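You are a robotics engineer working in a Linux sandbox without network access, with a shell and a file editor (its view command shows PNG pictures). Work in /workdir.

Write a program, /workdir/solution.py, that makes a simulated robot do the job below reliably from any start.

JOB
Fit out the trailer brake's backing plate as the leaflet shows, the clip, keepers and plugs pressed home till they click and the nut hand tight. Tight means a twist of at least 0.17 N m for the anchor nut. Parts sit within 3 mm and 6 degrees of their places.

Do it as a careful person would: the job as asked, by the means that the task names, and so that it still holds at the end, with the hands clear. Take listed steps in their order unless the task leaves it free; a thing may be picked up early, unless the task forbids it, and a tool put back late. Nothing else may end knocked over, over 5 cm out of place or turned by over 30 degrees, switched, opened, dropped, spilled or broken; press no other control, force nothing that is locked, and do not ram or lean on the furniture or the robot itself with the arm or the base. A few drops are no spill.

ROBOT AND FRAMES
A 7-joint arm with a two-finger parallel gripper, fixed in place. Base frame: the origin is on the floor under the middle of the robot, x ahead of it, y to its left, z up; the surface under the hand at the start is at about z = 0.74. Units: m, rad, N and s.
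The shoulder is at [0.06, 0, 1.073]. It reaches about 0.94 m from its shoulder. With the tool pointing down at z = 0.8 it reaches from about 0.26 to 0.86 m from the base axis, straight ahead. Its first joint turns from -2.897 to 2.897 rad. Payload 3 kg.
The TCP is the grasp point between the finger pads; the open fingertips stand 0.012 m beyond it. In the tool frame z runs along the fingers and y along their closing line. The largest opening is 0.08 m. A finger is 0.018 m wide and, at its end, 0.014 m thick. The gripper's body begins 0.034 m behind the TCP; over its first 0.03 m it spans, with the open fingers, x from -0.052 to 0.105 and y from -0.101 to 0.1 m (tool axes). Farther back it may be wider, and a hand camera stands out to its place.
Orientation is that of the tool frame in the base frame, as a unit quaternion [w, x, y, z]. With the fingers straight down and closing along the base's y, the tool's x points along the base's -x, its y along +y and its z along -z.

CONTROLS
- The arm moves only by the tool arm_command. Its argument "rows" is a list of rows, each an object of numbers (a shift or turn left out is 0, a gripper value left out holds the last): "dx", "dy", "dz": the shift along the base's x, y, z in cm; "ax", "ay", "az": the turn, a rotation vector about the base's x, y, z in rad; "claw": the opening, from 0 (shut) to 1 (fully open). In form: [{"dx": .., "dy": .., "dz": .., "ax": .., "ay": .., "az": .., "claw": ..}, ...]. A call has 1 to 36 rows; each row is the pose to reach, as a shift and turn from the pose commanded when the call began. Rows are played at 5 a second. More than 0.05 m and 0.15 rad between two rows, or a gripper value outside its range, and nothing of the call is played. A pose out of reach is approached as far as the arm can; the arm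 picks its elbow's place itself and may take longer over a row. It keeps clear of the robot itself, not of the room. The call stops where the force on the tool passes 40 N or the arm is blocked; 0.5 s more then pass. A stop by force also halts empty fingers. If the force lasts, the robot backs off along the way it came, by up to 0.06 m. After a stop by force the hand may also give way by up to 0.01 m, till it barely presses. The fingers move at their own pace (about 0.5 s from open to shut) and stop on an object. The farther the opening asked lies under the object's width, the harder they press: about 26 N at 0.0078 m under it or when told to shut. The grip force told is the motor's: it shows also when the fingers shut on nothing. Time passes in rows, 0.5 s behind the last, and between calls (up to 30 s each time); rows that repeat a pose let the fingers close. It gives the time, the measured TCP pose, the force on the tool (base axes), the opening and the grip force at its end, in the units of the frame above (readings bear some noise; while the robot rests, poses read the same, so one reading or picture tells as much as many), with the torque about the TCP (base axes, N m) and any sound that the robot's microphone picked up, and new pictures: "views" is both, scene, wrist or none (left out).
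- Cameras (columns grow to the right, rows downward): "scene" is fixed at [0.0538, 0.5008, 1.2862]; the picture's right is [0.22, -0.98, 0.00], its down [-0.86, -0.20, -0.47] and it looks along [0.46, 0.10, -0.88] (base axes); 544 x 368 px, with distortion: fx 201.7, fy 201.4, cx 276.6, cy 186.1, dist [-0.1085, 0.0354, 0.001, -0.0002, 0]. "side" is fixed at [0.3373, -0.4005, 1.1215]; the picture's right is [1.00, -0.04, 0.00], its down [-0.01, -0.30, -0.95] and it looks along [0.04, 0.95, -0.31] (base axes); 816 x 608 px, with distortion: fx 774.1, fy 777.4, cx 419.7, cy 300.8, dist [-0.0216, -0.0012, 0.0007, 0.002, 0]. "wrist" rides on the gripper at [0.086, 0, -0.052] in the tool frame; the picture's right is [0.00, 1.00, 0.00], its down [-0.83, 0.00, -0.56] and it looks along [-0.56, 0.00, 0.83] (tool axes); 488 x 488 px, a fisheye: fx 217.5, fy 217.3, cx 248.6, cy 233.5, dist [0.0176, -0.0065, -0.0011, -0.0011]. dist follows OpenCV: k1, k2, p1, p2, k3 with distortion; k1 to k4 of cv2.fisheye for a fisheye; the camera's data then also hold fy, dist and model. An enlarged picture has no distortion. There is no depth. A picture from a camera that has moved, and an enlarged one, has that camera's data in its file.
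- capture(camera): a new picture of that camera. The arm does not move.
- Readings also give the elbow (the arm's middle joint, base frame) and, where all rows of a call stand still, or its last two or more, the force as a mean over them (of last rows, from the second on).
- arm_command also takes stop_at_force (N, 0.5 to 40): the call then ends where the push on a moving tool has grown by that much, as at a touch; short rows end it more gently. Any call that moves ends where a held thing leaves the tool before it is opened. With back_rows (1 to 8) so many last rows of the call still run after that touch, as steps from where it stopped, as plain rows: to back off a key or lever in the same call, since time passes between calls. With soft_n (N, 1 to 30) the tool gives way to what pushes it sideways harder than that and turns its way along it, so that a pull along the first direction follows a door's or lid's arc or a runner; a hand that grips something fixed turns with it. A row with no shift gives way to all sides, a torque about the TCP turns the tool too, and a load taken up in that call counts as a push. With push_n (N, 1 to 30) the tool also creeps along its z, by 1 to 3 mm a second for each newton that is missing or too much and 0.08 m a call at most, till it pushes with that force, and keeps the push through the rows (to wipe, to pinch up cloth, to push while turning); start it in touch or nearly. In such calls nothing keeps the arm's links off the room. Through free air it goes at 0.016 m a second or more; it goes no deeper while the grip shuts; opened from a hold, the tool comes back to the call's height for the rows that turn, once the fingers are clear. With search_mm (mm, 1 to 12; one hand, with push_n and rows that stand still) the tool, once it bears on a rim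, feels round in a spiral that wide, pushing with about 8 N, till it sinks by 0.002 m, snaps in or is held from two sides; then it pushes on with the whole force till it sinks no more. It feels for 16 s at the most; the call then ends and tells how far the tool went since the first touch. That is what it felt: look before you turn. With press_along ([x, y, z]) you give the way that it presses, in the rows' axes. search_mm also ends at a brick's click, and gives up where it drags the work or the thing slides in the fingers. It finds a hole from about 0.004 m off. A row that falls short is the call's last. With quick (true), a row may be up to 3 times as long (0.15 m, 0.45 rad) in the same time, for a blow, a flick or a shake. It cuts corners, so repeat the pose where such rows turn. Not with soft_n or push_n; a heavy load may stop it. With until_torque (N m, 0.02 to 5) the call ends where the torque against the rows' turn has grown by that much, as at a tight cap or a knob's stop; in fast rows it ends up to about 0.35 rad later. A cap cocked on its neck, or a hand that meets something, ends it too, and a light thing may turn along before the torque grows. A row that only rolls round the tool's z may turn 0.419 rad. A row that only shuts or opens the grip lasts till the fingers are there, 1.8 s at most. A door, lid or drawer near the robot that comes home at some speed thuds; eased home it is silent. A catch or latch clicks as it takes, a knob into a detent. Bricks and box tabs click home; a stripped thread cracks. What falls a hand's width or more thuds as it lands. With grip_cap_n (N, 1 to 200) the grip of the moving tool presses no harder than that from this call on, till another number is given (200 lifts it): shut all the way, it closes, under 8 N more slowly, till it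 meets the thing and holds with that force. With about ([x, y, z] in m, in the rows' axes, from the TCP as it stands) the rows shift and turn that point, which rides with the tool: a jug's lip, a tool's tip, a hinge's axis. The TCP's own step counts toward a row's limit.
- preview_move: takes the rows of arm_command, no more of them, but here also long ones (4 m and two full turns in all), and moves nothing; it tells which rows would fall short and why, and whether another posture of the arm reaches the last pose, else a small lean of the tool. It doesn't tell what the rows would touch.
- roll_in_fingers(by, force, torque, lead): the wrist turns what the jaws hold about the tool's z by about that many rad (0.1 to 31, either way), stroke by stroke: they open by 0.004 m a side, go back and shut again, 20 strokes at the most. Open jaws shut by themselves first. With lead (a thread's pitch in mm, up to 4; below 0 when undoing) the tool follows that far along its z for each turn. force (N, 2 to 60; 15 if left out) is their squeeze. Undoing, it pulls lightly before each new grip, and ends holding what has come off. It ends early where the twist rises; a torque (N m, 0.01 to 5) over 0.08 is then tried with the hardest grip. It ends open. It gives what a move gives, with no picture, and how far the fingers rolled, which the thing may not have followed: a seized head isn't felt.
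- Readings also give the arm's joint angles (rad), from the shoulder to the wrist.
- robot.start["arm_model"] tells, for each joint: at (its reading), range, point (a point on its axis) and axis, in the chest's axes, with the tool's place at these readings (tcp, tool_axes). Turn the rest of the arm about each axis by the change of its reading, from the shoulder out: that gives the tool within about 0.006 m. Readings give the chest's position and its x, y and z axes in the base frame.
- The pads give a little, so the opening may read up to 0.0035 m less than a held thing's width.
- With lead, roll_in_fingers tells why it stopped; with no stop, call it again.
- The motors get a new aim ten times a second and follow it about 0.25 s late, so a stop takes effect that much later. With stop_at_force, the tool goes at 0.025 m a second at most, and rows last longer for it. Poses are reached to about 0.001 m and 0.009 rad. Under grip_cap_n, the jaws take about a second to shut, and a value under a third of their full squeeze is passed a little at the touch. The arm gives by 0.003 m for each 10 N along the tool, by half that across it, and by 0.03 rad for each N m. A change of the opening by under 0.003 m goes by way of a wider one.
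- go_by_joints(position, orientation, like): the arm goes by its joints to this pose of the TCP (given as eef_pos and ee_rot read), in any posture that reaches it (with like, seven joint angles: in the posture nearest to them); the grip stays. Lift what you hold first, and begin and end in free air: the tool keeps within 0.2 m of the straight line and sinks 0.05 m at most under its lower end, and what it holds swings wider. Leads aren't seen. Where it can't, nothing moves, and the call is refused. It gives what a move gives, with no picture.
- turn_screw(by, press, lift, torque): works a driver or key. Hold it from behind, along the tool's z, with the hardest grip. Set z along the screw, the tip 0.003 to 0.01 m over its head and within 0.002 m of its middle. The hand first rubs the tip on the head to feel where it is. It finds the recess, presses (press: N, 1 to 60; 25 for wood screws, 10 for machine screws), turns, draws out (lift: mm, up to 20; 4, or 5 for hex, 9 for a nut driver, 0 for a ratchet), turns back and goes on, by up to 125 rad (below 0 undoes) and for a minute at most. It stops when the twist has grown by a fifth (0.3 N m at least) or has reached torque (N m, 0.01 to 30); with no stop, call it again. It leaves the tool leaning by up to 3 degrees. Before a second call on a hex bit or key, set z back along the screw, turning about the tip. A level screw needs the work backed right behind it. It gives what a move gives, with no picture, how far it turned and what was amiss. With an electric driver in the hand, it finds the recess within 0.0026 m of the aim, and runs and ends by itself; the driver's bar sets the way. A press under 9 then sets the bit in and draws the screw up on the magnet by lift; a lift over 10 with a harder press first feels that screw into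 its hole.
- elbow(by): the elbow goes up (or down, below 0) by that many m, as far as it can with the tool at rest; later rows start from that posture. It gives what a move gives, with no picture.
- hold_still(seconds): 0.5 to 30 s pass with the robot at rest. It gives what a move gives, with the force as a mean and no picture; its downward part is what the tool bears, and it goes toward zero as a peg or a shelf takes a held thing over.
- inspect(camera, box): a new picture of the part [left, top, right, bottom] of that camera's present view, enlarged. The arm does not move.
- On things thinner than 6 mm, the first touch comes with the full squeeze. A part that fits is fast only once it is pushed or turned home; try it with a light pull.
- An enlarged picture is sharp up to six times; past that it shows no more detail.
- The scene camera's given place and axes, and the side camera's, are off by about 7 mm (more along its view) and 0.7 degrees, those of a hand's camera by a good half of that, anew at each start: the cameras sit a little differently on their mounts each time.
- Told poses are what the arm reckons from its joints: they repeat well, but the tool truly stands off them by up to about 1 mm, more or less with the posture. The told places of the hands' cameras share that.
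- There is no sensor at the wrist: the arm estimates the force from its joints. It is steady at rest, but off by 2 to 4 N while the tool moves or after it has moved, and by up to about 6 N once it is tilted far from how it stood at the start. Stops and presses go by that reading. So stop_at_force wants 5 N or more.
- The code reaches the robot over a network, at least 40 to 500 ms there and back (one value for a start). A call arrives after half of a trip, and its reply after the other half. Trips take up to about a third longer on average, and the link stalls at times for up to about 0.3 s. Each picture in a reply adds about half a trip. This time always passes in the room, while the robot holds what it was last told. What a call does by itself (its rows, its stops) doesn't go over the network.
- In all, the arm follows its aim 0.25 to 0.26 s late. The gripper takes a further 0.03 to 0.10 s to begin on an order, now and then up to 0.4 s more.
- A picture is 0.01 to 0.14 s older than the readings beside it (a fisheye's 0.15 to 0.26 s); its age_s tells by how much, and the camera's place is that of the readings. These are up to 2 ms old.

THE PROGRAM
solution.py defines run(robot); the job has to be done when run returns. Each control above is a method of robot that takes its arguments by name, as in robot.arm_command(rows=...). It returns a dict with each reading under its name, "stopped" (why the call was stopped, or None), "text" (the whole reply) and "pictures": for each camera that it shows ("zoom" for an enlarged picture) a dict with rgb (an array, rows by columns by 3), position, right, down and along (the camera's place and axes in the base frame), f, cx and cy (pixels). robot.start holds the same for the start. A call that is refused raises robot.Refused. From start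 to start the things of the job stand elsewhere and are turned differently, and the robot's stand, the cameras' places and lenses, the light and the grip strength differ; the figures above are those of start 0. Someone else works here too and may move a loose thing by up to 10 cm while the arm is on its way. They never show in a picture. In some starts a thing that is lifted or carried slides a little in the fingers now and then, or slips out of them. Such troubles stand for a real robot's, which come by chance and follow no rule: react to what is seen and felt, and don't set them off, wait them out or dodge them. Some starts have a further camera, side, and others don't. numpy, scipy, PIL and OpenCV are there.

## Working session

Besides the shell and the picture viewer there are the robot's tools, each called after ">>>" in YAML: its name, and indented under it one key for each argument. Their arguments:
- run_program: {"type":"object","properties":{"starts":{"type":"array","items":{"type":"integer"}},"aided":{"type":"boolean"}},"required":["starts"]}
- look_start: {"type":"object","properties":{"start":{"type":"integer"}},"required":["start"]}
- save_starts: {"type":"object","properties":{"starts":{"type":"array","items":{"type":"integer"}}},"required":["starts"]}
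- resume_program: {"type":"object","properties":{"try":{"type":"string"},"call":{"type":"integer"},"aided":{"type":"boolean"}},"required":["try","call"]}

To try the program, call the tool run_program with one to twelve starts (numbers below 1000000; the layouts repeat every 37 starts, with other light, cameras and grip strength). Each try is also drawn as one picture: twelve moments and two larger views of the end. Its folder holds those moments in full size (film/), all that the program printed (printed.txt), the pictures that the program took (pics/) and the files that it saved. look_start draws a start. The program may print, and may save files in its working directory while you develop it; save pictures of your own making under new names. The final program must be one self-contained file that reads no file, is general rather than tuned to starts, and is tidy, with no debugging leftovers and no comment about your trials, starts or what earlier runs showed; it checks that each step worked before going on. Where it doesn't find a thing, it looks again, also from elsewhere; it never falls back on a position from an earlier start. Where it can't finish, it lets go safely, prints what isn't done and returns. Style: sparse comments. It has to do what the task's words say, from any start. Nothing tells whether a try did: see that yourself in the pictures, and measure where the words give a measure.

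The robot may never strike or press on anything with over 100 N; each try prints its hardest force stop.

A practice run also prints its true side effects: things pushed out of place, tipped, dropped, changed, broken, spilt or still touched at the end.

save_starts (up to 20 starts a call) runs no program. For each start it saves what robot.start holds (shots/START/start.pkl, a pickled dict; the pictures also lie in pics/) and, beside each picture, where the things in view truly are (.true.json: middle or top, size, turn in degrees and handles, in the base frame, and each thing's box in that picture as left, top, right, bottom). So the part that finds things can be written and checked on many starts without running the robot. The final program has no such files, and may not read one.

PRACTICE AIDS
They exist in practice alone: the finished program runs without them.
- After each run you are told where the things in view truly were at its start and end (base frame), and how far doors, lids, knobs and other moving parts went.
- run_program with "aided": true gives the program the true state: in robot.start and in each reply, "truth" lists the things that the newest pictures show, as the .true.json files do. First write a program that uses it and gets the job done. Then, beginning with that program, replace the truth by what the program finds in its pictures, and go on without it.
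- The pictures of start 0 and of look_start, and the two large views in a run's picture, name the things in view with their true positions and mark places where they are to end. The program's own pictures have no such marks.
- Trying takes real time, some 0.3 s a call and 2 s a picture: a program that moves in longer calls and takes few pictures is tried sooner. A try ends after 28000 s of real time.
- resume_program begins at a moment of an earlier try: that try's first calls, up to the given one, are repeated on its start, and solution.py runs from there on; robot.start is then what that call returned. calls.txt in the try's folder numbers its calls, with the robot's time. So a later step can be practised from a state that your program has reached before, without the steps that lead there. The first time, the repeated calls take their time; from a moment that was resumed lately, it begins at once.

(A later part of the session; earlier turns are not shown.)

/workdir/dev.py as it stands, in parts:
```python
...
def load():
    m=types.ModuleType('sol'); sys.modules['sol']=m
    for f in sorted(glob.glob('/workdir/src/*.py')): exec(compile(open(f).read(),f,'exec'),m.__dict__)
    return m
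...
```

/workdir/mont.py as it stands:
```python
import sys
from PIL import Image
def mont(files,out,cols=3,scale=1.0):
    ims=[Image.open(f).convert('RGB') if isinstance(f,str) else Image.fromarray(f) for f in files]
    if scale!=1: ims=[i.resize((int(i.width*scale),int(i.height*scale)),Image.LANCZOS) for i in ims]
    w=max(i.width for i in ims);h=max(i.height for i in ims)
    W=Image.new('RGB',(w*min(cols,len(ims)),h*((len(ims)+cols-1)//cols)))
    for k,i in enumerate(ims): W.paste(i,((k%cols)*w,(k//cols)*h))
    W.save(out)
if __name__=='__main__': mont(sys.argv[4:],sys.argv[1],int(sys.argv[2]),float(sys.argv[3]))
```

```bash
cd /workdir && cat src/d_see.py
```

```text
# ---------------------------------------------------------------- finding the plate

def blue_centre(view, level):
    """Where the blue disc in the plate's middle lies on the given level, and which way its label is."""
    tones = view.tones(0.8)
    best = None
    for bluer in np.arange(0.25, 0.75, 0.07):
        blue = (tones[..., 2] - tones[..., 0] > bluer) & (tones[..., 2] - tones[..., 1] > 0.4 * bluer)
        count, labels = cv2.connectedComponents(cv2.morphologyEx(blue.astype(np.uint8), cv2.MORPH_OPEN, np.ones((3, 3))))
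        for k in range(1, count):
            px = np.argwhere(labels == k)[:, ::-1]
            if not 60 < len(px) < 9000 or not view.inside(px, 2).all():
                continue
            flat = view.on_level(px, level)[:, :2].astype(np.float32)
            centre, radius = cv2.minEnclosingCircle(flat)
            filled = cv2.contourArea(cv2.convexHull(flat / MM)) * MM ** 2 / (np.pi * radius ** 2)
            error = abs(np.log(radius / 0.035)) + abs(filled - 0.85)
            if error < 0.35 and (best is None or error < best[0]):
                best = error, np.r_[centre, level], radius
    if best is None:
        return None
    _, centre, radius = best
    around = np.array([heading(a) for a in np.radians(np.arange(0, 360, 4))])
    px = view.project(centre + radius * np.linspace(0.55, 0.85, 6)[:, None, None] * around)
    red = sample(tones, px)[..., 0].mean(0)
    white = np.maximum(red - np.median(red) - 0.15, 0)
    return (centre, bearing(white @ around)) if white.any() else None


def fit_plate_and_mount(views, T, mount_error, stages):
    """Fits the plate's pose and the error of the camera's mounting together."""
    prior = T
    sigma = np.r_[0.02, 0.02, 0.001, 0.0005, 0.0005, 0.2, [0.006] * 3, [0.007] * 3]
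    for shape, reach in stages:
        for view in views:
            view.cam = view.told @ mount_error
        terms = [edge_terms(view, shape, T, reach, with_camera=True) for view in views]
        step = robust_step(terms, reach, np.r_[difference(T, prior), difference(mount_error, np.eye(4))], sigma)
        T, mount_error = nudged(T, step[:6]), mount_error @ nudged(np.eye(4), step[6:])
    for view in views:
        view.cam = view.told @ mount_error
    return T, mount_error


def plate_grey(views, plate):
    """The colour of the plate's face in this light."""
    face = apply(plate, [r * heading(a) for r in (0.05, 0.08, 0.115) for a in np.arange(0, 2 * np.pi, 0.1)])
    return np.median(np.vstack([sample(v.rgb, v.project(face[v.sees(face)])[None])[0] for v in views]), 0)


# ---------------------------------------------------------------- what stands on the table

CELL = 1 * MM
MAP_CORNER, MAP_SIZE = np.array([-0.68, -0.34]), (1400, 900)


def cells(points):
    index = ((points[..., :2] - MAP_CORNER) / CELL + 0.5).astype(np.int32)
    return np.clip(index[..., 0], 0, MAP_SIZE[0] - 1), np.clip(index[..., 1], 0, MAP_SIZE[1] - 1)


def disc(radius):
    n = int(round(radius / CELL))
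    return (norm(np.mgrid[-n:n + 1, -n:n + 1].T) <= n + 0.3).astype(np.uint8)


class Part:
    def __init__(self, kind, T, quality=1.0):
        self.kind, self.T, self.quality = kind, T, quality
        self.fitted = self.confirmed = False

    @property
    def centre(self):
        return apply(self.T, self.kind.middle)


class Bench:
    """The table as a map of heights in the plate's frame, with the parts that were seen on it."""

    def __init__(self, plate):
        self.plate, self.parts, self.leaflet = plate, [], None
        self.fixed = np.full(MAP_SIZE, TABLE, np.float32)
        (u0, u1), (v0, v1) = cells(np.array([BOARD_X, BOARD_Y]).T)
        self.fixed[u0:u1 + 1, v0:v1 + 1] = BOARD
        for shape in (PLATE, HOLDERS):
            self.stamp(self.fixed, shape.cloud(0.8 * MM))
        self.fixed = cv2.morphologyEx(self.fixed, cv2.MORPH_CLOSE, np.ones((2, 2)))
        self.floor, self.reach_up = cv2.erode(self.fixed, disc(2 * MM)), cv2.dilate(self.fixed, disc(2 * MM))
        self.fixed[:, :cells(np.array([0, TABLE_Y[0] - 0.006]))[1]] = TABLE - 0.04

    @staticmethod
    def stamp(heights, points):
        np.maximum.at(heights, cells(points), points[:, 2].astype(np.float32))

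    def local(self, points):
        return apply(inv(self.plate), points)

    def add_leaflet(self, T):
        self.leaflet = T
        self.stamp(self.fixed, self.local(apply(T, LEAFLET.cloud(1.3 * MM))))

    def heights(self, without=None):
        heights = self.fixed.copy()
        for part in self.parts:
            if part is not without:
                self.stamp(heights, self.local(apply(part.T, part.kind.cloud)))
        return heights

    def gap(self, kind, T):
        """How far a part at T hangs above what it would rest on."""
        points = self.local(apply(T, kind.sparse))
        return (points[:, 2] - self.floor[cells(points)]).min()

    def settle(self, kind, T, eye):
        """T moved along the line of sight until the part rests."""
        ray = apply(T, kind.middle) - eye
        for _ in range(2):
            T = shifted(T, -ray * self.gap(kind, T) / ray[2])
        return T

    def bears(self, kind, T):
        """Whether a part at T is borne on all sides of its middle."""
        points, centre = self.local(apply(T, kind.cloud)), self.local(apply(T, kind.middle))
        touch = points[points[:, 2] < self.reach_up[cells(points)] + 1.2 * MM]
        if any(norm(p.centre - apply(T, kind.middle)) < p.kind.radius + kind.radius - 3 * MM for p in self.parts
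               if p.kind.round):
            return True
        return len(touch) > 2 and cv2.pointPolygonTest(cv2.convexHull((touch[:, :2] / MM).astype(np.float32)),
                                                       tuple(centre[:2] / MM), True) > -1

    def on_table(self, view, px):
        u, v, _ = np.moveaxis(self.local(view.on_level(px, self.plate[2, 3] + TABLE)), -1, 0)
        return (TABLE_X[0] < u) & (u < TABLE_X[1]) & (TABLE_Y[0] < v) & (v < TABLE_Y[1])

    def plain(self, view, px):
        """Which pixels have the board or the mat behind them, not the plate or the floor."""
        off_centre = norm(self.local(view.on_level(px, self.plate[2, 3] + 2 * MM)))
        return self.on_table(view, px) & (off_centre > 0.138)

    def blockers(self, centre, without=None):
        return [(p.kind.shape, p.T) for p in self.parts
                if p is not without and norm(p.centre - centre) < p.kind.radius + 0.07]


# ---------------------------------------------------------------- telling the parts in a picture

# Log red over green, log blue over green (both against the plate's grey), and their spread.
PAINTS = {"wood": (0.18, -0.345, 0.05), "mat": (-0.21, -0.175, 0.04), "neutral": (0.0, -0.03, 0.04),
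          "green": (-0.55, -0.475, 0.1), "gold": (0.2, -0.8, 0.08), "red": (1.03, -0.145, 0.15),
          "copper": (0.51, -0.265, 0.06), "blue": (-0.35, 0.4, 0.1)}


def materials(rgb, white):
    """For each material, how likely each pixel shows it."""
    tones = np.log(rgb.astype(np.float32) / white.astype(np.float32) + 0.05)
    red, blue, light = tones[..., 0] - tones[..., 1], tones[..., 2] - tones[..., 1], tones.mean(-1)
    like = {}
    for name, (r, b, spread) in PAINTS.items():
        warm, tint = (red - r - blue + b) / (spread + 0.05), (red - r + blue - b) / spread
        like[name] = 1 / (1 + (warm ** 2 + tint ** 2) / 8) ** 3
    total = sum(like.values())
    like = {name: value / total for name, value in like.items()}
    like["steel"] = like["neutral"] * np.clip((light + 1.1) / 0.5, 0, 1)
    like["dark"] = like["neutral"] * np.clip((-0.4 - light) / 0.35, 0, 1)
    return like


def probes(view, kind, T):
    """Pixel places on the part's edges, on its body, just outside it and on its smooth faces; the edges' angles."""
    px, normal = edge_pixels(view, T, *edge_points(kind.shape, *outline(view, kind.shape, T, 2.0)))
    mask = silhouette(view, kind.shape, T).astype(np.uint8)
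    lines = np.zeros_like(mask)
    lines[tuple(np.round(px).astype(int).T[::-1])] = 1
    body = cv2.erode(mask, np.ones((3, 3))) & silhouette(view, kind.shape, T, 0.55)
    outside = cv2.dilate(mask, np.ones((9, 9))) - cv2.dilate(mask, np.ones((5, 5)))
    smooth = mask > cv2.dilate(lines, disc(2 * CELL))
    areas = [np.argwhere(m)[::int(m.sum()) // 61 + 1, ::-1].astype(float) for m in (body, outside, smooth)]
    return [px] + areas, np.arctan2(normal[:, 1], normal[:, 0])


def round_probes(view, kind, T):
    """The same for a round part in the middle of a facing view, from a store of upright drawings."""
    C = inv(view.cam) @ T
    slant = int(round(np.degrees(np.arccos(np.clip(-C[2, 2], -1, 1))) / 4))
    distance = 1.3 ** round(np.log(C[2, 3]) / np.log(1.3))
    if (slant, distance) not in kind.templates:
        half = int(kind.radius / kind.scale * 1.15) + 8
        blank = View(dict(rgb=np.zeros((2 * half + 1, 2 * half + 1, 3), np.uint8), position=(0, 0, 0), right=X, down=Y,
                          along=Z, f=distance / kind.scale, cx=half, cy=half))
        groups, angle = probes(blank, kind, pose(distance * Z, rot(np.radians(180 - 4 * slant) * Y)))
        kind.templates[slant, distance] = [px - half for px in groups], angle
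    groups, angle = kind.templates[slant, distance]
    turn = bearing(C[:3, 2])
    R = rot(turn * Z)[:2, :2].T * view.focal[0] * kind.scale / C[2, 3]
    middle = view.pixels(C[:3, 3])
    return [px @ R + middle for px in groups], angle + turn


class Judge:
    """Scores poses of one kind of part by the edges and colours of a facing view."""

    def __init__(self, bench, view, kind, centre, reach):
        self.kind, self.reach = kind, int(reach / kind.scale)
        self.view = view = view.facing(centre, 1.2 * kind.radius + reach + 9 * kind.scale, kind.scale)
        tones = view.tones(0.6)
        slope = [cv2.Sobel(tones, -1, *d, ksize=3) / 8 for d in ((1, 0), (0, 1))]
        grey = [s.mean(-1) for s in slope]
        hue = [s - g[..., None] for s, g in zip(slope, grey)]
        xx, xy, yy = (grey[i] * grey[j] + 3 * (hue[i] * hue[j]).sum(-1) for i, j in ((0, 0), (0, 1), (1, 1)))
        power = xx + yy + 1e-9
        ridge = power / (power + 0.03 ** 2) * np.sqrt(power / cv2.dilate(power, np.ones((5, 5))))
        channels = [ridge * ((np.cos(a) ** 2 * xx + np.sin(2 * a) * xy + np.sin(a) ** 2 * yy) / power) ** 3
                    for a in np.arange(8) * np.pi / 8]
        like = materials(view.rgb, view.white)
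        own = np.minimum(sum(like[name] for name in kind.materials), 1)
        self.seen = view.known.copy()
        for shape, T in [view.hand] * bool(view.hand):
            self.seen &= ~silhouette(view, shape, T)
        beside = own.copy()
        if "steel" in kind.materials:
            grey = ~bench.plain(view, np.mgrid[:len(own), :len(own)].T)
            own[grey], beside[grey] = 0.6 * own[grey], 0.2
        for shape, T in view.blockers:
            taken = silhouette(view, shape, T)
            own[taken], beside[taken] = 0.3, 0.2
        self.channels = np.array([np.where(self.seen, c, unseen) for c, unseen in
                                  zip(channels + [own, beside, ridge ** 2], [0.3] * 8 + [0.5, 0.2, 0.1])], np.float32)

    def scan(self, marks, reach):
        """The best score of the probes within so many pixels, and the shift that gives it."""
        groups, angle = marks
        counts = [len(px) for px in groups]
        if min(counts[:2]) < 5:
            return 0.0, np.zeros(2)
        n = self.view.size[0]
        spots = np.clip(np.round(np.vstack(groups)).astype(int), reach, n - 1 - reach)
        channel = np.r_[np.round(angle * 8 / np.pi).astype(int) % 8, np.repeat([8, 9, 10], counts[1:])]
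        weight = np.repeat(np.array([0.65, 0.35, -0.3, -0.3 * (self.kind.radius < 0.03)]) / np.maximum(counts, 1), counts)
        shifts = np.mgrid[-reach:reach + 1, -reach:reach + 1].reshape(2, -1).T
        score = weight.astype(np.float32) @ self.channels.take(
            ((channel * n + spots[:, 1]) * n + spots[:, 0])[:, None] + (shifts[:, 1] * n + shifts[:, 0]))
        return float(score.max()), shifts[score.argmax()]

    def rate(self, T, reach=0):
        return self.scan(probes(self.view, self.kind, T), reach)[0]


def attitudes(kind):
    """The ways that a part may lie, and whether each is a leaning one."""
    if not kind.round:
        return [(rot(a * Z), False) for a in np.radians(np.arange(0, 360, 4))]
    step = np.radians(90 / np.ceil(kind.radius / (4.5 * kind.scale) * np.pi / 2))
    found = []
    for tilt in np.arange(0, np.pi + 1e-6, step):
        if kind.tilts[0] - 1 < np.degrees(tilt) < kind.tilts[1] + 1:
            span = np.pi if kind.reversible and np.sin(tilt) > 0.999 else 2 * np.pi
            turns = np.linspace(0, span, int(span * np.sin(tilt) / step) + 1, endpoint=False)
            found += [(rot(a * Z) @ rot(tilt * Y), abs(np.sin(2 * tilt)) > 0.01) for a in turns]
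    return found


def polish(views, kind, T, sigma, scale):
    """Refines a pose on facing views; sigma says how far it may stray."""
    close = [view.facing(apply(T, kind.middle), 1.15 * kind.radius + 12 * scale, scale) for view in views]
    reaches = [r for r in (14, 9, 6) if r * scale < 4.5 * kind.scale] + [4, 2.5, 2]
    centred = pose(-kind.middle)
    return refine(close, kind.centred, T @ inv(centred), reaches, sigma) @ centred


def greyness(views, points):
    """How far the pictures show these points as neither coloured nor wooden."""
    seen = [materials(sample(v.rgb, v.project(points[v.sees(points)])[None]), v.white)["neutral"][0]
            for v in views if v.sees(points).any()]
    return np.concatenate(seen + [[0.5]]).mean()


def recognise(bench, views, kind, near, reach, fine=False):
    """The likeliest pose of such a part within reach of a point."""
    judges = [Judge(bench, view, kind, near, reach) for view in views]
    first = judges[0]
    guesses = []
    for R, leaning in attitudes(kind):
        T = pose(near - R @ kind.middle, R)
        score, shift = first.scan((round_probes if kind.round else probes)(first.view, kind, T), first.reach)
        guesses.append((score - 0.03 * leaning, leaning, shifted(T, first.view.cam[:3, :2] @ shift * kind.scale)))
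    guesses.sort(key=lambda guess: -guess[0])
    results, tried = [], {False: [], True: []}
    for score, leaning, T in guesses:
        if score < guesses[0][0] - 0.12 or (results and score < 0.35):
            break
        mark = T[:3, 2 if kind.round else 0]
        if len(tried[leaning]) == 2 + fine or any(
                (abs(mark @ m) if kind.reversible else mark @ m) > 0.92 for m in tried[leaning]):
            continue
        tried[leaning].append(mark)
        T = bench.settle(kind, T, first.view.cam[:3, 3])
        tilt = 0.15 if leaning or kind.name == "adjuster" else 0.002 if kind.round else 0.04
        sigma = [0.005, 0.005, 0.002 if leaning else 0.001, tilt, tilt, 0.15]
        scale = kind.scale * (0.4 if fine else 0.7)
        for spin in (0, 0.35, 0.7) if kind.name == "nut" else (0,):
            fit = polish(views, kind, T @ pose(R=rot(spin * Z)), sigma, scale)
            if not kind.round:
                slid = [fit @ pose(R=rot(a * Z)) for a in np.radians(np.arange(-7.5, 8, 1.5))]
                fit = polish(views, kind, max(slid, key=judges[-1].rate), sigma, scale)
            quality = np.mean([judge.rate(fit) for judge in judges])
            quality -= 0.015 * leaning + (0.07 if kind.round and not bench.bears(kind, fit) else 0)
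            if "shoe" in kind.name:
                grey = greyness(views, apply(fit, kind.lining))
                quality += 0.2 * (grey - 0.5) * (1 if kind.name == "grey shoe" else -1)
            results.append(Part(kind, fit, quality))
    return max(results, key=lambda part: part.quality)


# ---------------------------------------------------------------- taking stock

class Mosaic:
    """The pictures laid side by side on one level of the plate's frame."""
    STEP = 2 * MM

    def __init__(self, bench, views, level):
        self.views = [view for view in views if view.dist is None]
        self.grid = np.dstack(np.meshgrid(np.arange(*TABLE_X, self.STEP), np.arange(TABLE_Y[0] - 0.02, 0.4, self.STEP)))
        self.points = apply(bench.plate, np.dstack([self.grid, np.full(self.grid.shape[:2], level)]))
        rgb = np.full(self.points.shape, 128, np.uint8)
        best = np.zeros(self.grid.shape[:2])
        self.source, self.plain = np.full(best.shape, -1), np.zeros(best.shape, bool)
        self.px = np.zeros(self.grid.shape, int)
        for k, view in enumerate(self.views):
            u = bench.local(view.on_level(view.size * np.array([[0, 0], [0, 1], [1, 0], [1, 1]]), self.points[0, 0, 2]))[:, 0]
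            strip = np.s_[:, slice(*np.searchsorted(self.grid[0, :, 0], [u.min(), u.max()]))]
            points = self.points[strip]
            if not points.size:
                continue
            px = view.project(points)
            worth = unit(view.cam[:3, 3] - points)[..., 2] * view.sees(points)
            take = worth > best[strip]
            rgb[strip][take] = sample(cv2.GaussianBlur(view.rgb, (0, 0), 1.0), px)[take]
            best[strip][take], self.source[strip][take], self.px[strip][take] = worth[take], k, px[take]
            self.plain[strip][take] = bench.plain(view, px[take])
        self.like = materials(rgb, views[0].white)
        self.open = self.source >= 0

    def explain(self, shape, T):
        """Strikes out what the shape covers."""
        for k, view in enumerate(self.views):
            mine = self.source == k
            if mine.any():
                mask = cv2.dilate(silhouette(view, shape, T).astype(np.uint8), np.ones((5, 5)))
                self.open[mine] &= mask[self.px[mine][:, 1], self.px[mine][:, 0]] == 0

    def stencil(self, points, yaw, half):
        mask = np.zeros((2 * half + 1, 2 * half + 1), np.float32)
        spots = np.round(points[:, :2] @ rot(yaw * Z)[:2, :2].T / self.STEP).astype(int) + half
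        mask[spots[:, 1], spots[:, 0]] = 1
        return mask

    def seeds(self, kind, area, count):
        """Places with enough of the part's colours."""
        own = (np.minimum(sum(self.like[name] for name in kind.materials), 1) * self.open * area).astype(np.float32)
        if kind.round:
            fit = np.subtract(*(cv2.GaussianBlur(own, (0, 0), k * kind.radius / self.STEP) for k in (0.45, 1.3)))
        else:
            stencils = (self.stencil(kind.cloud - kind.middle, yaw, int(kind.radius / self.STEP) + 2)
                        for yaw in np.arange(0, 2 * np.pi, 0.25))
            fit = 0
            for stencil in stencils:
                fit = np.maximum(fit, cv2.filter2D(own, -1, stencil / stencil.sum(), borderType=cv2.BORDER_CONSTANT) - 0.3)
        found = []
        while len(found) < count and fit.max() > 0.1:
            at = np.unravel_index(fit.argmax(), fit.shape)
            found.append(self.points[at])
            fit[norm(self.grid - self.grid[at]) < 1.3 * kind.radius] = 0
        return found


def find_leaflet(bench, views):
    """The leaflet's pose, from where its lower edge meets the mat."""
    mosaic = Mosaic(bench, views, TABLE)
    behind = mosaic.grid[..., 1] > BOARD_Y[1] + 0.005
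    paper = ((1 - 2 * mosaic.like["mat"]) * (mosaic.open & behind)).astype(np.float32)
    u, v = np.mgrid[-0.24:0.24:MM, -0.02:0.04:MM].reshape(2, -1)
    within = (abs(u) < 0.21) & (v > 0)
    best = 0.25, None
    for yaw in np.arange(-0.8, 0.8, 0.03):
        inner, outer = (mosaic.stencil(np.c_[u, v][m], yaw, 124) for m in (within, ~within))
        fit = cv2.filter2D(paper, -1, 0.5 * (inner / inner.sum() - outer / outer.sum()), borderType=cv2.BORDER_CONSTANT)
        at = np.unravel_index(fit.argmax(), fit.shape)
        if fit[at] > best[0]:
            best = fit[at], pose(mosaic.points[at], bench.plate[:3, :3] @ rot(yaw * Z))
    return best[1]


def best_views(views, kind, centre):
    """The pictures that show most of a part's surroundings, the sharper and steeper ones first."""
    around = centre + kind.radius * np.array([0 * Z] + [heading(a) for a in np.arange(8) * np.pi / 4])
    ranked = sorted(((v.sees(around, 6).mean(), unit(v.cam[:3, 3] - centre)[2] - 0.3 * (v.dist is not None), k)
                     for k, v in enumerate(views)), reverse=True)
    return [views[k] for n, (share, worth, k) in enumerate(ranked) if n == 0 or (
        share > (0.9 if kind.round else 0.3) and worth > 0.6 and views[k].dist is None)][:2 if kind.round else 3]


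RIVALS = [("brown shoe", "grey shoe"), ("lever",), ("magnet",), ("washer",), ("adjuster",), ("keeper",),
          ("red spring",), ("green spring",), ("plug", "seat", "clip", "nut")]
CONVINCING = 0.4


def take_stock(bench, views):
    """Finds the loose parts anew, but for those that were seen closely and are still there."""
    bench.parts = [p for p in bench.parts if p.fitted or p.confirmed and Judge(
        bench, best_views(views, p.kind, p.centre)[0], p.kind, p.centre, 0).rate(p.T, 2) > CONVINCING]
    mosaic = Mosaic(bench, views, BOARD + 9 * MM)
    for shape, T in [(p.kind.shape, p.T) for p in bench.parts] + [(LEAFLET, bench.leaflet)] * (bench.leaflet is not None):
        mosaic.explain(shape, T)

    def missing(kind):
        return kind.count - sum(part.kind is kind for part in bench.parts)

    mosaic.explain(PLATE_FITTINGS, bench.plate)
    for area in (mosaic.plain, norm(mosaic.grid) < 0.145):
        for names in RIVALS:
            kinds = [KINDS[name] for name in names if missing(KINDS[name])]
            candidates = []
            for kind in kinds:
                for seed in mosaic.seeds(kind, area, sum(map(missing, kinds)) + (2 if kind.round else 0)):
                    chosen = best_views(views, kind, seed)
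                    for view in chosen:
                        view.blockers = bench.blockers(seed) if kind.round else []
                    candidates.append(recognise(bench, chosen, kind, seed, 0.35 * kind.radius + 0.004))
            for part in sorted(candidates, key=lambda part: -part.quality):
                clash = any(norm((part.centre - p.centre)[:2]) < (0.015 if part.kind.round else 0.04)
                            for p in bench.parts if p.kind.name in names)
                if part.quality > CONVINCING and missing(part.kind) and not clash:
                    bench.parts.append(part)
                    mosaic.explain(part.kind.shape, part.T)
```

```bash
cd /workdir && cat src/e_plan.py && cat t9.py && cat solution.py && cat dev.py
```

```text
# ---------------------------------------------------------------- planning grasps

MARGINS = (1 * MM, 2 * MM, 4 * MM, 7 * MM)
CRAMPED = {1 * MM: 0.7, 2 * MM: 0.25, 4 * MM: 0.08, 7 * MM: 0.0}
FLIPPED = pose(R=rot(np.pi * X))

# The round band that the fingers take: its radius and its ends along the axis, in mm.
BANDS = {"green spring": (10.9, -4.5, 4.5), "magnet": (24.9, -10, 9), "clip": (9, -6.8, 6), "plug": (10.95, -2.45, 7.5),
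         "seat": (10.95, -2.7, 2.7), "red spring": (8.45, -9, 9), "keeper": (10.95, -5.4, 4.6),
         "washer": (21.95, -1.6, 1.6), "nut": (11.1, -5, 5), "adjuster": (7, 13, 31)}


def spun(angle):
    return pose(R=rot(angle * Z))


class Obstacles:
    """The heights that the hand has to stay above."""

    def __init__(self, bench, without=None, extra=None):
        self.into = inv(bench.plate)
        self.heights = bench.heights(without)
        if extra is not None:
            bench.stamp(self.heights, bench.local(extra))
        self.grown = [cv2.dilate(self.heights, disc(margin)) for margin in MARGINS]

    def depth(self, T, points, margin=0):
        """How far the points at T dip into the obstacles, widened by that one of the margins."""
        local = apply(self.into @ T, points)
        return (self.grown[margin][cells(local)] - local[:, 2]).max()

    def room(self, T, *gaps):
        """The widest margin that the hand at T keeps, or 0."""
        points, corners = hand_points(*gaps)
        if self.depth(T, corners) > -0.7 * MM:
            return 0
        local = apply(self.into @ T, points)
        index, lowest = cells(local), local[:, 2] - 0.7 * MM
        kept = 0
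        for margin, grown in zip(MARGINS, self.grown):
            if (grown[index] > lowest).any():
                break
            kept = margin
        return kept


class Grasp:
    """The tool's pose in the part's frame, and the width between the pads."""

    def __init__(self, G, width, cost, spins=(0.0,)):
        self.G, self.width, self.cost, self.spins = G, width, cost, spins


def band_grasps(kind, slants):
    """Grasps across a round part, with the tool at these slants to the part's axis."""
    radius, low, high = np.array(BANDS[kind.name]) * MM
    along = np.linspace(-0.5, 0.5, 21) * (high - low)
    spins = np.radians(np.arange(30, 390, 60) if kind.name == "nut" else np.arange(0, 360, 15))
    grasps = []
    for slant in np.radians(slants):
        R = STRAIGHT_DOWN @ rot(slant * Y)
        for x in (0, -3, 3, -6, 6) if abs(slant) > 0.45 else (0,):
            for z in (2, 4, 6, 7.5, 9, 10, 10.6, 11.2) if x == 0 else (6, 9, 10.6):
                spot = np.array([x, 0, z]) * MM
                line = spot + along[:, None] * R[2]
                length = ((abs(line[:, 0]) < 8 * MM) & (abs(line[:, 2] - 3.5 * MM) < 8.2 * MM)).mean() * (high - low)
                if length >= min(0.6 * (high - low), 6 * MM):
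                    cost = 1.5 * (1 - length / min(high - low, 0.016)) + 0.02 * abs(x) + 0.01 * z
                    grasps.append(Grasp(pose((low + high) / 2 * Z - R @ spot, R), 2 * radius, max(cost, 0.01 * z), spins))
                    grasps[-1].slant = slant
    return grasps


def end_grasps(width, back):
    """Grasps on two faces square to a round part's axis, the pads' tips so far back from the axis."""
    R = np.array([Y, Z, X]).T
    return [Grasp(pose(-R[:, 2] * (FINGERTIP + back), R @ rot(turn * Z)), width, 0, np.radians(np.arange(0, 360, 10)))
            for turn in (0, np.pi)]


def arc_grasps(angles, best, radius, tips, width, slants):
    """Grasps across an arc round the plate's centre."""
    grasps = []
    for angle in angles:
        for turn in (-90, 90):
            for slant in np.radians(slants):
                R = attitude(np.radians(angle + turn)) @ rot(slant * Y)
                tip = radius * heading(np.radians(angle)) + (tips + 9 * MM * abs(np.sin(slant))) * Z
                grasps.append(Grasp(pose(tip - FINGERTIP * R[:, 2], R), width, ((angle - best) / 25) ** 2 + 2 * abs(slant)))
    return grasps


def fitting_grasps(kind):
    """The grasps in which a part can be put in its place."""
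    if kind.name == "lever":
        return arc_grasps(range(140, 241, 5), 192, 59.9 * MM, 1.2 * MM, 18 * MM, (0, -12, 12, 25))
    if "shoe" in kind.name:
        angles = np.arange(-32, 50, 3)
        return arc_grasps(*((angles, 6) if kind.name == "grey shoe" else (180 - angles, 174)),
                          121.7 * MM, 23.2 * MM, 7 * MM, (0, -12, 12, -24, 24, 36))
    if kind.name == "adjuster":
        return end_grasps(5.8 * MM, 8.2 * MM)
    grasps = band_grasps(kind, (0,) if kind.name in ("nut", "washer") else (0, -8, 8, -16, 16, 24))
    for grasp in grasps:
        grasp.cost += 2.5 * abs(grasp.slant)
    return grasps


def way_out(T):
    """The most upward direction in which open fingers leave a part."""
    return unit(Z - T[2, 1] * T[:3, 1])


class Planner:
    def __init__(self, arm, bench):
        self.arm, self.bench = arm, bench
        self.failed = []

    def strain(self, T):
        """The cost of a tool pose for the arm, infinite if it is out of reach."""
        if T[2, 2] > -0.45 or not self.arm.reaches(T):
            return np.inf
        spare, _, roll = self.arm.posture(T)
        tried = sum(norm(difference(T, F) * [1, 1, 1, 0.04, 0.04, 0.04]) < 0.012 for F in self.failed)
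        return 0.5 * (1 + T[2, 2]) + 10 * max(0, 0.03 - spare) + 0.015 * abs(roll - self.arm.roll) + 0.6 * tried

    def best_hold(self, obstacles, poses, width, bound, closed=True):
        """Of these tool poses the cheapest below the bound: its cost, itself and the opening to use."""
        best = bound, None, None
        for T in poses:
            if T[2, 2] > -0.45:
                continue
            for spare, extra in ((8 * MM, 0), (4.5 * MM, 0.3)):
                gaps = (width + spare, width)[:1 + closed]
                room = obstacles.room(T, *gaps)
                if room and abs(T[2, 1]) > 0.05:
                    room = min([room] + [obstacles.room(shifted(T, d * way_out(T)), gaps[0]) for d in (0.008, 0.025)])
                if room and CRAMPED[room] + extra < best[0]:
                    cost = CRAMPED[room] + extra + self.strain(T)
                    if cost < best[0]:
                        best = cost, T, gaps[0]
                    if room > 1.5 * MM:
                        break
        return best

    def taking(self, obstacles, part, grasp, bound):
        kind = part.kind
        sides = [part.T] + [part.T @ FLIPPED] * kind.reversible
        poses = [T @ spun(spin) @ grasp.G for T in sides for spin in grasp.spins]
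        return self.best_hold(obstacles, poses, grasp.width, bound, kind.round and kind.name != "adjuster")

    def placing(self, obstacles, kind, goal, G, width):
        """The best tool pose that has a part, held with G, in its place."""
        if kind.name == "adjuster":
            spin = bearing(goal[:3, :3].T @ -Z) - bearing(G[:3, 2])
            poses = [goal @ spun(spin) @ G, goal @ spun(bearing(goal[:3, :3].T @ -Z)) @ FLIPPED @ spun(-bearing(G[:3, 2])) @ G]
        elif kind.round:
            G = FLIPPED @ G if kind.reversible and G[2, 2] > 0 else G
            poses = [goal @ spun(spin) @ G for spin in np.radians(np.arange(0, 360, 10))]
        else:
            poses = [goal @ G]
        return self.best_hold(obstacles, poses, width, 9, False)

    def obstacles_for(self, part, goal):
        """The obstacles for taking the part and for placing it."""
        own = None if part.kind.round else apply(goal, part.kind.cloud)
        return Obstacles(self.bench, part if part.kind.round else None), Obstacles(self.bench, part, own)

    def direct(self, part, goal):
        """A tool pose and opening that take the part so that it can go straight to its place, and the width."""
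        here, there = self.obstacles_for(part, goal)
        best = 4.0, None
        for grasp in sorted(fitting_grasps(part.kind), key=lambda grasp: grasp.cost):
            if grasp.cost >= best[0]:
                break
            cost, T, opening = self.taking(here, part, grasp, best[0] - grasp.cost)
            if T is not None:
                cost += grasp.cost + self.placing(there, part.kind, goal, grasp.G, grasp.width)[0]
                if cost < best[0]:
                    best = cost, (T, opening, grasp.width)
        return best[1]

    def free_spots(self, obstacles, kind, near):
        """Flat, open places within easy reach, the best first."""
        heights = obstacles.heights
        steps = cv2.dilate(heights, np.ones((3, 3))) - cv2.erode(heights, np.ones((3, 3))) > 1.5 * MM
        flat, wide = (cv2.distanceTransform((~mask).astype(np.uint8), cv2.DIST_L2, 3)[::8, ::8] * CELL
                      for mask in (steps | (heights > BOARD + MM), heights > BOARD + 6 * MM))
        grid = np.dstack([*np.mgrid[:MAP_SIZE[0]:8, :MAP_SIZE[1]:8] * CELL + MAP_CORNER[:, None, None], heights[::8, ::8]])
        points = apply(self.bench.plate, grid)
        out = norm((points - self.arm.shoulder)[..., :2])
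        worth = np.minimum(wide, 0.11) - 0.03 * norm(points - near) - 0.3 * np.maximum(abs(out - 0.54) - 0.1, 0)
        worth[(flat < min(kind.radius, 0.06) + 0.012) | (out > 0.75) | (out < 0.34) | (abs(grid[..., 0]) > 0.5)
              | (abs(grid[..., 1] - 0.04) > 0.2)] = -9
        spots = []
        while len(spots) < 10 and worth.max() > -9:
            spots.append(points[np.unravel_index(worth.argmax(), worth.shape)])
            worth[norm(points - spots[-1]) < 0.04] = -9
        return spots

    def laying(self, obstacles, spots, kind, G, width):
        """How to set down a part held with G as near upright as can be: the cost, the tool's pose and the opening."""
        if kind.reversible and G[2, 2] > 0:
            G = FLIPPED @ G
        options = []
        for tilt in np.radians(np.arange(-40, 54, 3)):
            R = attitude(0) @ rot(tilt * Y)
            lean = angle_between((R @ G[:3, :3].T)[:, 2], Z)
            if not kind.round:
                rests = [(0, 0.0)]
            elif kind.name == "adjuster":
                rests = [(np.pi / 2, 0.0)]
            else:
                rests = [(0, 0.0), (np.pi / 2, 2.0), (np.pi, 4.0)]
            options += [(cost + 6 * (lean - rest) ** 2 + 0.2 * tilt ** 2, R) for rest, cost in rests if abs(lean - rest) < 0.3]
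        best = np.inf, None, None
        for cost, R in sorted(options, key=lambda option: option[0]):
            body = apply(pose(R=R) @ inv(G), kind.sparse)
            foot = np.r_[apply(pose(R=R) @ inv(G), kind.middle)[:2], body[:, 2].min()]
            tips, corners = (points @ R[2] - foot[2] for points in (FINGER_POINTS, hand_points(width)[1]))
            drop = max(1.2 * MM - tips.min(), 0)
            cost += 120 * drop
            if cost > best[0] - 0.15 or drop > 4 * MM or corners.min() + drop < -8 * MM:
                continue
            for k, spot in enumerate(spots):
                poses = [pose(spot + drop * Z, rot(yaw * Z)) @ pose(-foot, R) for yaw in np.radians(np.arange(0, 360, 30))]
                poses = [T for T in poses if obstacles.depth(T @ inv(G), kind.sparse, 2) < MM]
                found, T, opening = self.best_hold(obstacles, poses, width, best[0] - cost - 0.03 * k, False)
                if T is not None:
                    best = cost + found + 0.03 * k, T, opening
                    break
        return best

    def indirect(self, part):
        """Like direct, for a grasp in which the part can be set down more handily."""
        kind = part.kind
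        here = Obstacles(self.bench, part if kind.round else None)
        spots = self.free_spots(Obstacles(self.bench, part), kind, part.centre)
        if kind.round:
            grasps = band_grasps(kind, range(-100, 101, 5) if kind.reversible else range(-180, 180, 5))
            for grasp in grasps:
                beyond = max(grasp.slant - 0.8, -0.5 - grasp.slant, 0)
                grasp.guess = 0 if kind.name == "adjuster" else 2 * round(beyond / 1.57 + 0.3) + 6 * min(beyond % 1.57, 0.3) ** 2
            if kind.name != "adjuster" and kind.radius < 0.02:
                ends = end_grasps(np.ptp(kind.cloud[:, 2]), -5 * MM)
                for grasp in ends:
                    grasp.guess, grasp.cost = 2, 0.8
                grasps += ends
        else:
            grasps = fitting_grasps(kind)
            for grasp in grasps:
                grasp.guess = 0
        takes, bound = [], np.inf
        for grasp in sorted(grasps, key=lambda grasp: grasp.cost + grasp.guess):
            if grasp.cost + grasp.guess > bound:
                break
            cost, T, opening = self.taking(here, part, grasp, 3)
            if T is not None:
                takes.append((cost + grasp.cost + grasp.guess, cost + grasp.cost, T, opening, grasp.width))
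                bound = min(bound, takes[-1][0] + 0.8)
        there = Obstacles(self.bench, part)
        best = np.inf, None
        for _, cost, T, opening, width in sorted(takes, key=lambda take: take[0])[:25]:
            cost += self.laying(there, spots[:3], kind, inv(part.T) @ T, width)[0]
            if cost < best[0]:
                best = cost, (T, opening, width)
        return best[1]
from dev import *
from sol import *
import time,os
class R:
    def __init__(s,n): s.start=pickle.load(open(f'shots/{n}/start.pkl','rb'))
def at(x,y,z,Rm=None): return pose(np.array([x,y,z])*MM,Rm)
GO=[('lever',at(0,0,0)),('green spring',at(*POST,14.1)),('magnet',at(*POST,30.2)),('clip',at(*POST,47)),('brown shoe',at(0,0,0)),('grey shoe',at(0,0,0))]+[('plug',at(*p,10.25)) for p in SOCKETS]+[('adjuster',at(*CRADLE,18,rot(np.pi/2*Y)))]+[(n,at(*p,z)) for n,z in(('seat',24.3),('red spring',37.8),('keeper',54.5)) for p in HOLD_PINS]+[('washer',at(*STUD,23.8)),('nut',at(*STUD,31.4))]
for s in map(int,sys.argv[1:]):
    d=data(s); bench=Bench(d['P']); views=d['survey']+d['fish']
    f=f'tmp/stock{s}.pkl'
    if not os.path.exists(f):
        bench.add_leaflet(find_leaflet(bench,views)); take_stock(bench,views); pickle.dump((bench.leaflet,[(p.kind.name,p.T) for p in bench.parts]),open(f,'wb'))
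    L,ps=pickle.load(open(f,'rb')); bench.add_leaflet(L); bench.parts=[Part(KINDS[n],T) for n,T in ps]
    arm=Arm(R(s)); pl=Planner(arm,bench); print('==',s); line=''
    for n,g in GO:
        goal=d['P']@g; p=[p for p in bench.parts if p.kind.name==n and not p.fitted][0]; 
        for k in range(5):
            t=time.time(); plan=pl.direct(p,goal); tilt=round(np.degrees(angle_between(p.T[:3,2],Z)))
            if plan:
                T,o,w=plan; G=inv(p.T)@T; c,Tp,o2=pl.placing(pl.obstacles_for(p,goal)[1],p.kind,goal,G,w)
                line+=f"{n}[{tilt}] t{np.degrees(angle_between(T[:3,2],-Z)):.0f}/{np.degrees(angle_between(Tp[:3,2],-Z)):.0f} "+(f"z{inv(G)[2,3]*1e3:.0f}" if p.kind.round else f"a{np.degrees(bearing(G[:3,3]))%360:.0f}")+f" c{c:.1f} {time.time()-t:.1f}s; "; break
            plan=pl.indirect(p)
            if not plan: line+=f'\n  {n} [{tilt}] NO PLAN {np.round(bench.local(p.centre),3)}\n'; break
            T,o,w=plan; G=inv(p.T)@T; ob=Obstacles(bench,p); c,Tp,o2=pl.laying(ob,pl.free_spots(ob,p.kind,p.centre),p.kind,G,w)
            Q=Tp@inv(G); a=angle_between(Q[:3,2],Z); rest=round(a/(np.pi/2))*np.pi/2
            line+=f"\n  {n}[{tilt}] REGRASP tool {np.degrees(angle_between(T[:3,2],-Z)):.0f}/{np.degrees(angle_between(Tp[:3,2],-Z)):.0f} -> part {np.degrees(a):.0f} at {np.round(bench.local(Q[:3,3]),2)} c{c:.1f} {time.time()-t:.1f}s\n"
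            ax=np.sin(rest)*unit(Q[:3,2]*[1,1,0]+1e-9*X)+np.cos(rest)*Z; Q=pose(Q[:3,3],swing(Q[:3,2],ax)@Q[:3,:3]); p.T=shifted(Q,-bench.gap(p.kind,Q)*Z)
        p.T,p.fitted=goal,True
    print(line)
import sys; sys.path.insert(0,'/workdir')
from dev import *
from sol import *
def run(robot):
    np.set_printoptions(suppress=True,linewidth=170)
    L=open('log.txt','w'); out={}
    arm=Arm(robot)
    over=pose(arm.shoulder*[1,1,0]+0.5*heading(0.65)+1.08*Z,attitude(0.65,0.3*heading(0.65+np.pi/2)))
    arm.go(over); v=arm.picture(); out['over']=v
    c,up=blue_centre(v,0.758); P=pose([c[0],c[1],0.7607],rot((up-np.pi/2)*Z)); print(c,np.degrees(up),file=L)
    b=bearing(c-arm.shoulder); views=[]
    for dy,tilt,dist,slant in ((-1.5,0,0.27,0.35),(-0.6,0.3,0.25,0.1),(0.4,0,0.26,0.45),(1.4,-0.25,0.3,0.55),(2.2,0.2,0.26,0.15),(3.1,0,0.27,0.35)):
        T=viewpoint(P[:3,3],dist,slant,b+dy,tilt); ok=arm.go(T,rest=1)
        views.append(arm.picture(apply(P,[0.135*heading(a) for a in np.arange(8)*np.pi/4])))
        print(ok,arm.stopped,np.round(arm.posture(T),3),arm.roll,np.round(difference(arm.at,T)*1e3,1),file=L)
    P,M=fit_plate_and_mount(views,P,np.eye(4),[(PLATE_CENTRE,r) for r in (30,16,8,4)]+[(PLATE_ROUGHLY,r) for r in (8,5,3)]+[(PLATE,r) for r in (5,4,3,2,2)])
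    arm.mount_error=M
    print('  ',np.round(P[:3,3]*1e3,2),np.round(np.degrees(rotvec(P[:3,:3])),2),np.round(difference(M,np.eye(4))*1e3,2),[round(support(v,PLATE,P)[0],2) for v in views],file=L)
    out['calib']=views; out['P']=P; out['M']=M; sv=[]; fish=[]
    yaw=bearing(-P[:3,0])
    for u in (-0.37,-0.17,0.03,0.23,0.43):
        at=apply(P,[u,0.0,TABLE])
        for slant,tilt in ((0.1,0.25),(0.2,0.1),(0.3,0),(0.45,-0.15),(0,0.4),(-0.2,0.5)):
            T=viewpoint(at,0.35,slant,yaw,tilt)
            if arm.reaches(T,0.01): break
        ok=arm.go(T,rest=1); fish.append(arm.picture())
        for vs in ((-0.25,0.04),(0.0,0.29)):
            sv.append(arm.picture(apply(P,[(u+du,v,TABLE) for du in (-0.12,0.12) for v in vs])))
        print(ok,arm.stopped,slant,np.round(arm.posture(T),3),arm.roll,np.round(difference(arm.at,T)*1e3,1),file=L)
    out['survey']=sv; out['fish']=fish
    for v in [out['over']]+views+sv+fish: v.blockers=[]; v.blurred={}
    pickle.dump(out,open('log.pkl','wb')); L.close()
import sys,glob,pickle,json,types,os
import numpy as np, cv2
from mont import mont
def source():
    return ''.join(open(f).read() for f in sorted(glob.glob('/workdir/src/*.py')))
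def load():
    m=types.ModuleType('sol'); sys.modules['sol']=m
    for f in sorted(glob.glob('/workdir/src/*.py')): exec(compile(open(f).read(),f,'exec'),m.__dict__)
    return m
S=load()
def overlay(view,items,scale=1,spacing=4):
    im=cv2.resize(view.rgb,None,fx=scale,fy=scale,interpolation=cv2.INTER_CUBIC).copy()
    cols=[(255,0,255),(0,255,255),(255,255,0),(0,255,0)]
    for n,(shape,T) in enumerate(items):
        i,t=S.outline(view,shape,T,spacing)
        if len(i)==0: continue
        p,_=S.edge_points(shape,i,t)
        for u in view.project(S.apply(T,p)):
            x,y=np.round((u+.5)*scale-.5).astype(int)
            k=1+(scale>1); im[max(y,0):y+k,max(x,0):x+k]=cols[n%4]
    return im
def ortho(view,T,half,res,z=0):
    n=int(2*half/res); g=(np.arange(n)-n/2)*res
    P=np.stack(np.broadcast_arrays(g[None,:],-g[:,None],z),-1)
    return S.sample(view.rgb,view.project(S.apply(T,P)))
def grid(im,half,res,step):
    im=im.copy(); n=im.shape[0]
    for v in np.arange(-int(half/step)*step,half,step):
        k=int(round(n/2+v/res))
        if 0<=k<n:
            im[::4,k]=(255,255,0); im[k,::4]=(255,255,0)
            cv2.putText(im,'%d'%round(v*1000),(k+1,10),0,0.33,(255,255,255)); cv2.putText(im,'%d'%round(-v*1000),(0,k-2),0,0.33,(255,255,255))
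    return im
def tri(views,pxs):
    A=np.zeros((3,3));b=np.zeros(3)
    for v,p in zip(views,pxs):
        d=v.rays(np.array(p,float)); M=np.eye(3)-np.outer(d,d); A+=M; b+=M@v.cam[:3,3]
    return np.linalg.solve(A,b)
from PIL import Image
def pics(run,pat='*'):
    out=[]
    for f in sorted(glob.glob(f'{run}/pics/{pat}.png')):
        p=json.load(open(f[:-3]+'json')); p['rgb']=np.array(Image.open(f).convert('RGB')); p['name']=os.path.basename(f)[:-4]; out.append(p)
    return out
_a=np.arctan2(0.5626,0.8267)
MOUNT=S.pose([0.0865,0,-0.052],np.array([[0,1,0],[-np.cos(_a),0,-np.sin(_a)],[-np.sin(_a),0,np.cos(_a)]]).T)
NAMES={'curved magnet lever':'lever','short green spring':'green spring','round brake magnet':'magnet','brown lined brake shoe':'brown shoe','grey lined brake shoe':'grey shoe','star wheel adjuster':'adjuster','spring seat':'seat','red hold down spring':'red spring','wide anchor washer':'washer','white magnet clip':'clip','gold spring keeper':'keeper','rubber blanking plug':'plug','anchor nut':'nut'}
STARTS=(0,1,3,4,7,8,10,13,18,23,24)
def truth(s):
    seen={}
    for f in glob.glob(f'/workdir/shots/{s%37}/pics/*.true.json'):
        for t in json.load(open(f))['things']:
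            if t['name'] in NAMES: seen[(t['name'],tuple(t['centre']))]=(NAMES[t['name']],np.array(t['centre']),t['tilt'],t['yaw'])
    return list(seen.values())
def data(s):
    d=pickle.load(open(f'/workdir/runs/009_start{s}/log2.pkl','rb'))
    for v in d['survey']+d['fish']+d['calib']:
        v.blockers=[]; v.hand=(S.hand_shape(0.08),v.tool); v.covered=None; v.known=np.ones((488,488),bool); v.white=np.zeros(3)
    w=S.plate_grey(d['calib'],d['P'])
    for v in d['survey']+d['fish']+d['calib']: v.white=w
    return d
np.set_printoptions(suppress=True,linewidth=170)
```

View /workdir/start0/pics/000_side.png

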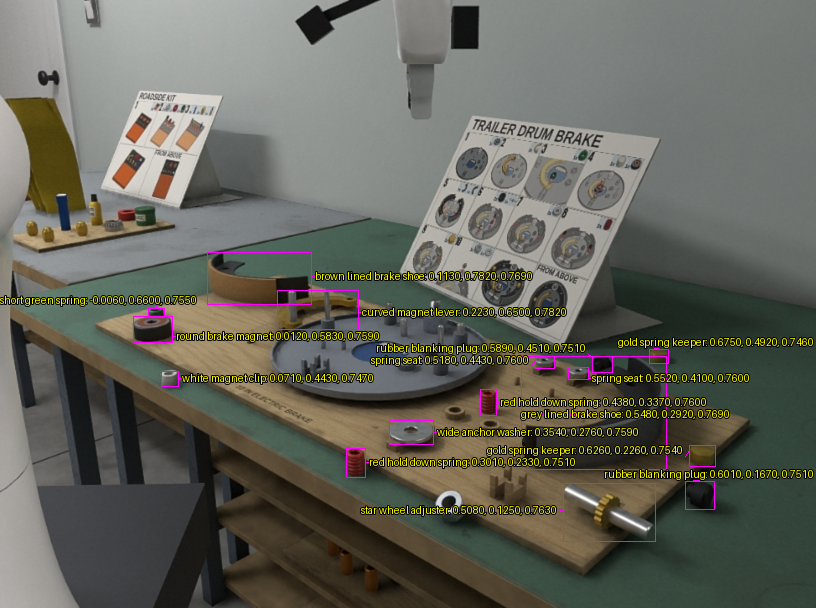

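```bash
cd /workdir && ls runs | tail -5 && ls runs/009_start0 runs/009_start0/pics | head -60 && head -c 2500 runs/009_start0/calls.txt; python3 - <<'E'
import pickle
s=pickle.load(open('shots/0/start.pkl','rb'))
print(s.keys()); print(s['text'][:1500])
E
```

```text
009_start24
009_start3
009_start4
009_start7
009_start8
runs/009_start0:
calls.txt
film
film.png
log.pkl
log.txt
log2.pkl
pics
printed.txt
solution.py

runs/009_start0/pics:
000_scene.json
000_scene.png
000_side.json
000_side.png
000_wrist.json
000_wrist.png
002_wrist.json
002_wrist.png
005_zoom.json
005_zoom.png
007_zoom.json
007_zoom.png
010_zoom.json
010_zoom.png
012_zoom.json
012_zoom.png
015_zoom.json
015_zoom.png
017_zoom.json
017_zoom.png
020_wrist.json
020_wrist.png
021_zoom.json
021_zoom.png
022_zoom.json
022_zoom.png
024_wrist.json
024_wrist.png
025_zoom.json
025_zoom.png
026_zoom.json
026_zoom.png
029_wrist.json
029_wrist.png
030_zoom.json
030_zoom.png
031_zoom.json
031_zoom.png
033_wrist.json
033_wrist.png
034_zoom.json
034_zoom.png
035_zoom.json
035_zoom.png
038_wrist.json
038_wrist.png
039_zoom.json
039_zoom.png
1 2.5 s arm_command
2 2.6 s capture
3 6.0 s arm_command
4 6.2 s inspect
5 9.2 s arm_command
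6 9.4 s inspect
7 12.6 s arm_command
8 12.8 s inspect
9 16.0 s arm_command
10 16.1 s inspect
11 19.1 s arm_command
12 19.3 s inspect
13 22.3 s arm_command
14 22.5 s inspect
15 27.6 s arm_command
16 27.8 s capture
17 28.0 s inspect
18 28.3 s inspect
19 30.3 s arm_command
20 30.5 s capture
21 30.8 s inspect
22 31.0 s inspect
23 33.1 s arm_command
24 33.4 s capture
25 33.6 s inspect
26 33.9 s inspect
27 36.1 s arm_command
28 36.3 s capture
29 36.5 s inspect
30 36.8 s inspect
31 39.0 s arm_command
32 39.1 s capture
33 39.4 s inspect
34 39.7 s inspect
dict_keys(['stopped', 'text', 'time', 'eef_pos', 'ee_rot', 'force', 'wrist_torque', 'opening', 'grip_force', 'joint angles', 'elbow', 'chest position', 'chest axes', 'pictures', 'arm_model'])
time: 0.0
eef_pos: [0.363, 0.3217, 1.072]
ee_rot: [0.0, 0.0, 1.0, 0.0]
force: [0.0, 0.0, 0.0]
wrist_torque: [0.0, 0.0, 0.0]
opening: 0.08
grip_force: 0.0
joint angles: [0.784, -0.318, 0.03, 2.41, 0.01, 1.049, 0.805]
elbow: [0.0441, -0.013, 1.3992]
chest position: [0.0, 0.0001, 1.0729]
chest axes: [[1.0, 0.0, 0.0], [0.0, 1.0, 0.0], [0.0, 0.0, 1.0]]
```

```bash
cd /workdir && ls tmp pics | head -50; python3 - <<'E'
import pickle
d=pickle.load(open('data0.pkl','rb'))
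print([p['tag'] for p in d])
E
ls runs
```

```text
pics:

tmp:
cal0.pkl
lv0.pkl
lv2.pkl
lv4.pkl
o1.txt
o2.txt
plate.pkl
plate2.pkl
plate3.pkl
stock0.pkl
stock13.pkl
['plate', 'quad', 'quad', 'quad', 'quad', 'plate', 'quad', 'quad', 'quad', 'quad', 'plate', 'quad', 'quad', 'quad', 'quad', 'plate', 'quad', 'quad', 'quad', 'quad', 'plate', 'quad', 'quad', 'quad', 'quad', 'lever', 'lever_z', 'lever', 'lever_z', 'lever', 'lever_z', 'shoeb', 'shoeb_z', 'shoeb', 'shoeb_z', 'shoeb', 'shoeb_z', 'green', 'green', 'green', 'magnet', 'magnet', 'magnet', 'clip', 'clip', 'clip', 'red', 'red', 'red', 'washer', 'washer', 'washer', 'nut', 'nut', 'nut', 'adj', 'adj', 'adj', 'plug', 'plug', 'plug', 'keeper', 'keeper', 'keeper', 'shoeg', 'shoeg_z', 'shoeg', 'shoeg_z', 'shoeg', 'shoeg_z', 'seat', 'seat', 'seat']
002_start1
004_start0
005_start0
006_start0
007_start0
008_start0
008_start1
008_start3
008_start7
009_start0
009_start1
009_start10
009_start13
009_start18
009_start19
009_start23
009_start24
009_start3
009_start4
009_start7
009_start8
```

```bash
cd /workdir && ls runs/002_start1/pics runs/004_start0/pics runs/005_start0/pics | head -80; cat runs/002_start1/solution.py | head -40
```

```text
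runs/002_start1/pics:
000_scene.json
000_scene.png
000_side.json
000_side.png
000_wrist.json
000_wrist.png

runs/004_start0/pics:
000_scene.json
000_scene.png
000_side.json
000_side.png
000_wrist.json
000_wrist.png
001_zoom.json
001_zoom.png
002_zoom.json
002_zoom.png
003_zoom.json
003_zoom.png
004_zoom.json
004_zoom.png
005_zoom.json
005_zoom.png
006_zoom.json
006_zoom.png
007_zoom.json
007_zoom.png
008_zoom.json
008_zoom.png
009_zoom.json
009_zoom.png

runs/005_start0/pics:
000_scene.json
000_scene.png
000_side.json
000_side.png
000_wrist.json
000_wrist.png
002_wrist.json
002_wrist.png
003_zoom.json
003_zoom.png
006_wrist.json
006_wrist.png
007_zoom.json
007_zoom.png
010_wrist.json
010_wrist.png
011_zoom.json
011_zoom.png
012_zoom.json
012_zoom.png
013_zoom.json
013_zoom.png
014_zoom.json
014_zoom.png
015_wrist.json
015_wrist.pngcat: runs/002_start1/solution.py: No such file or directory
```

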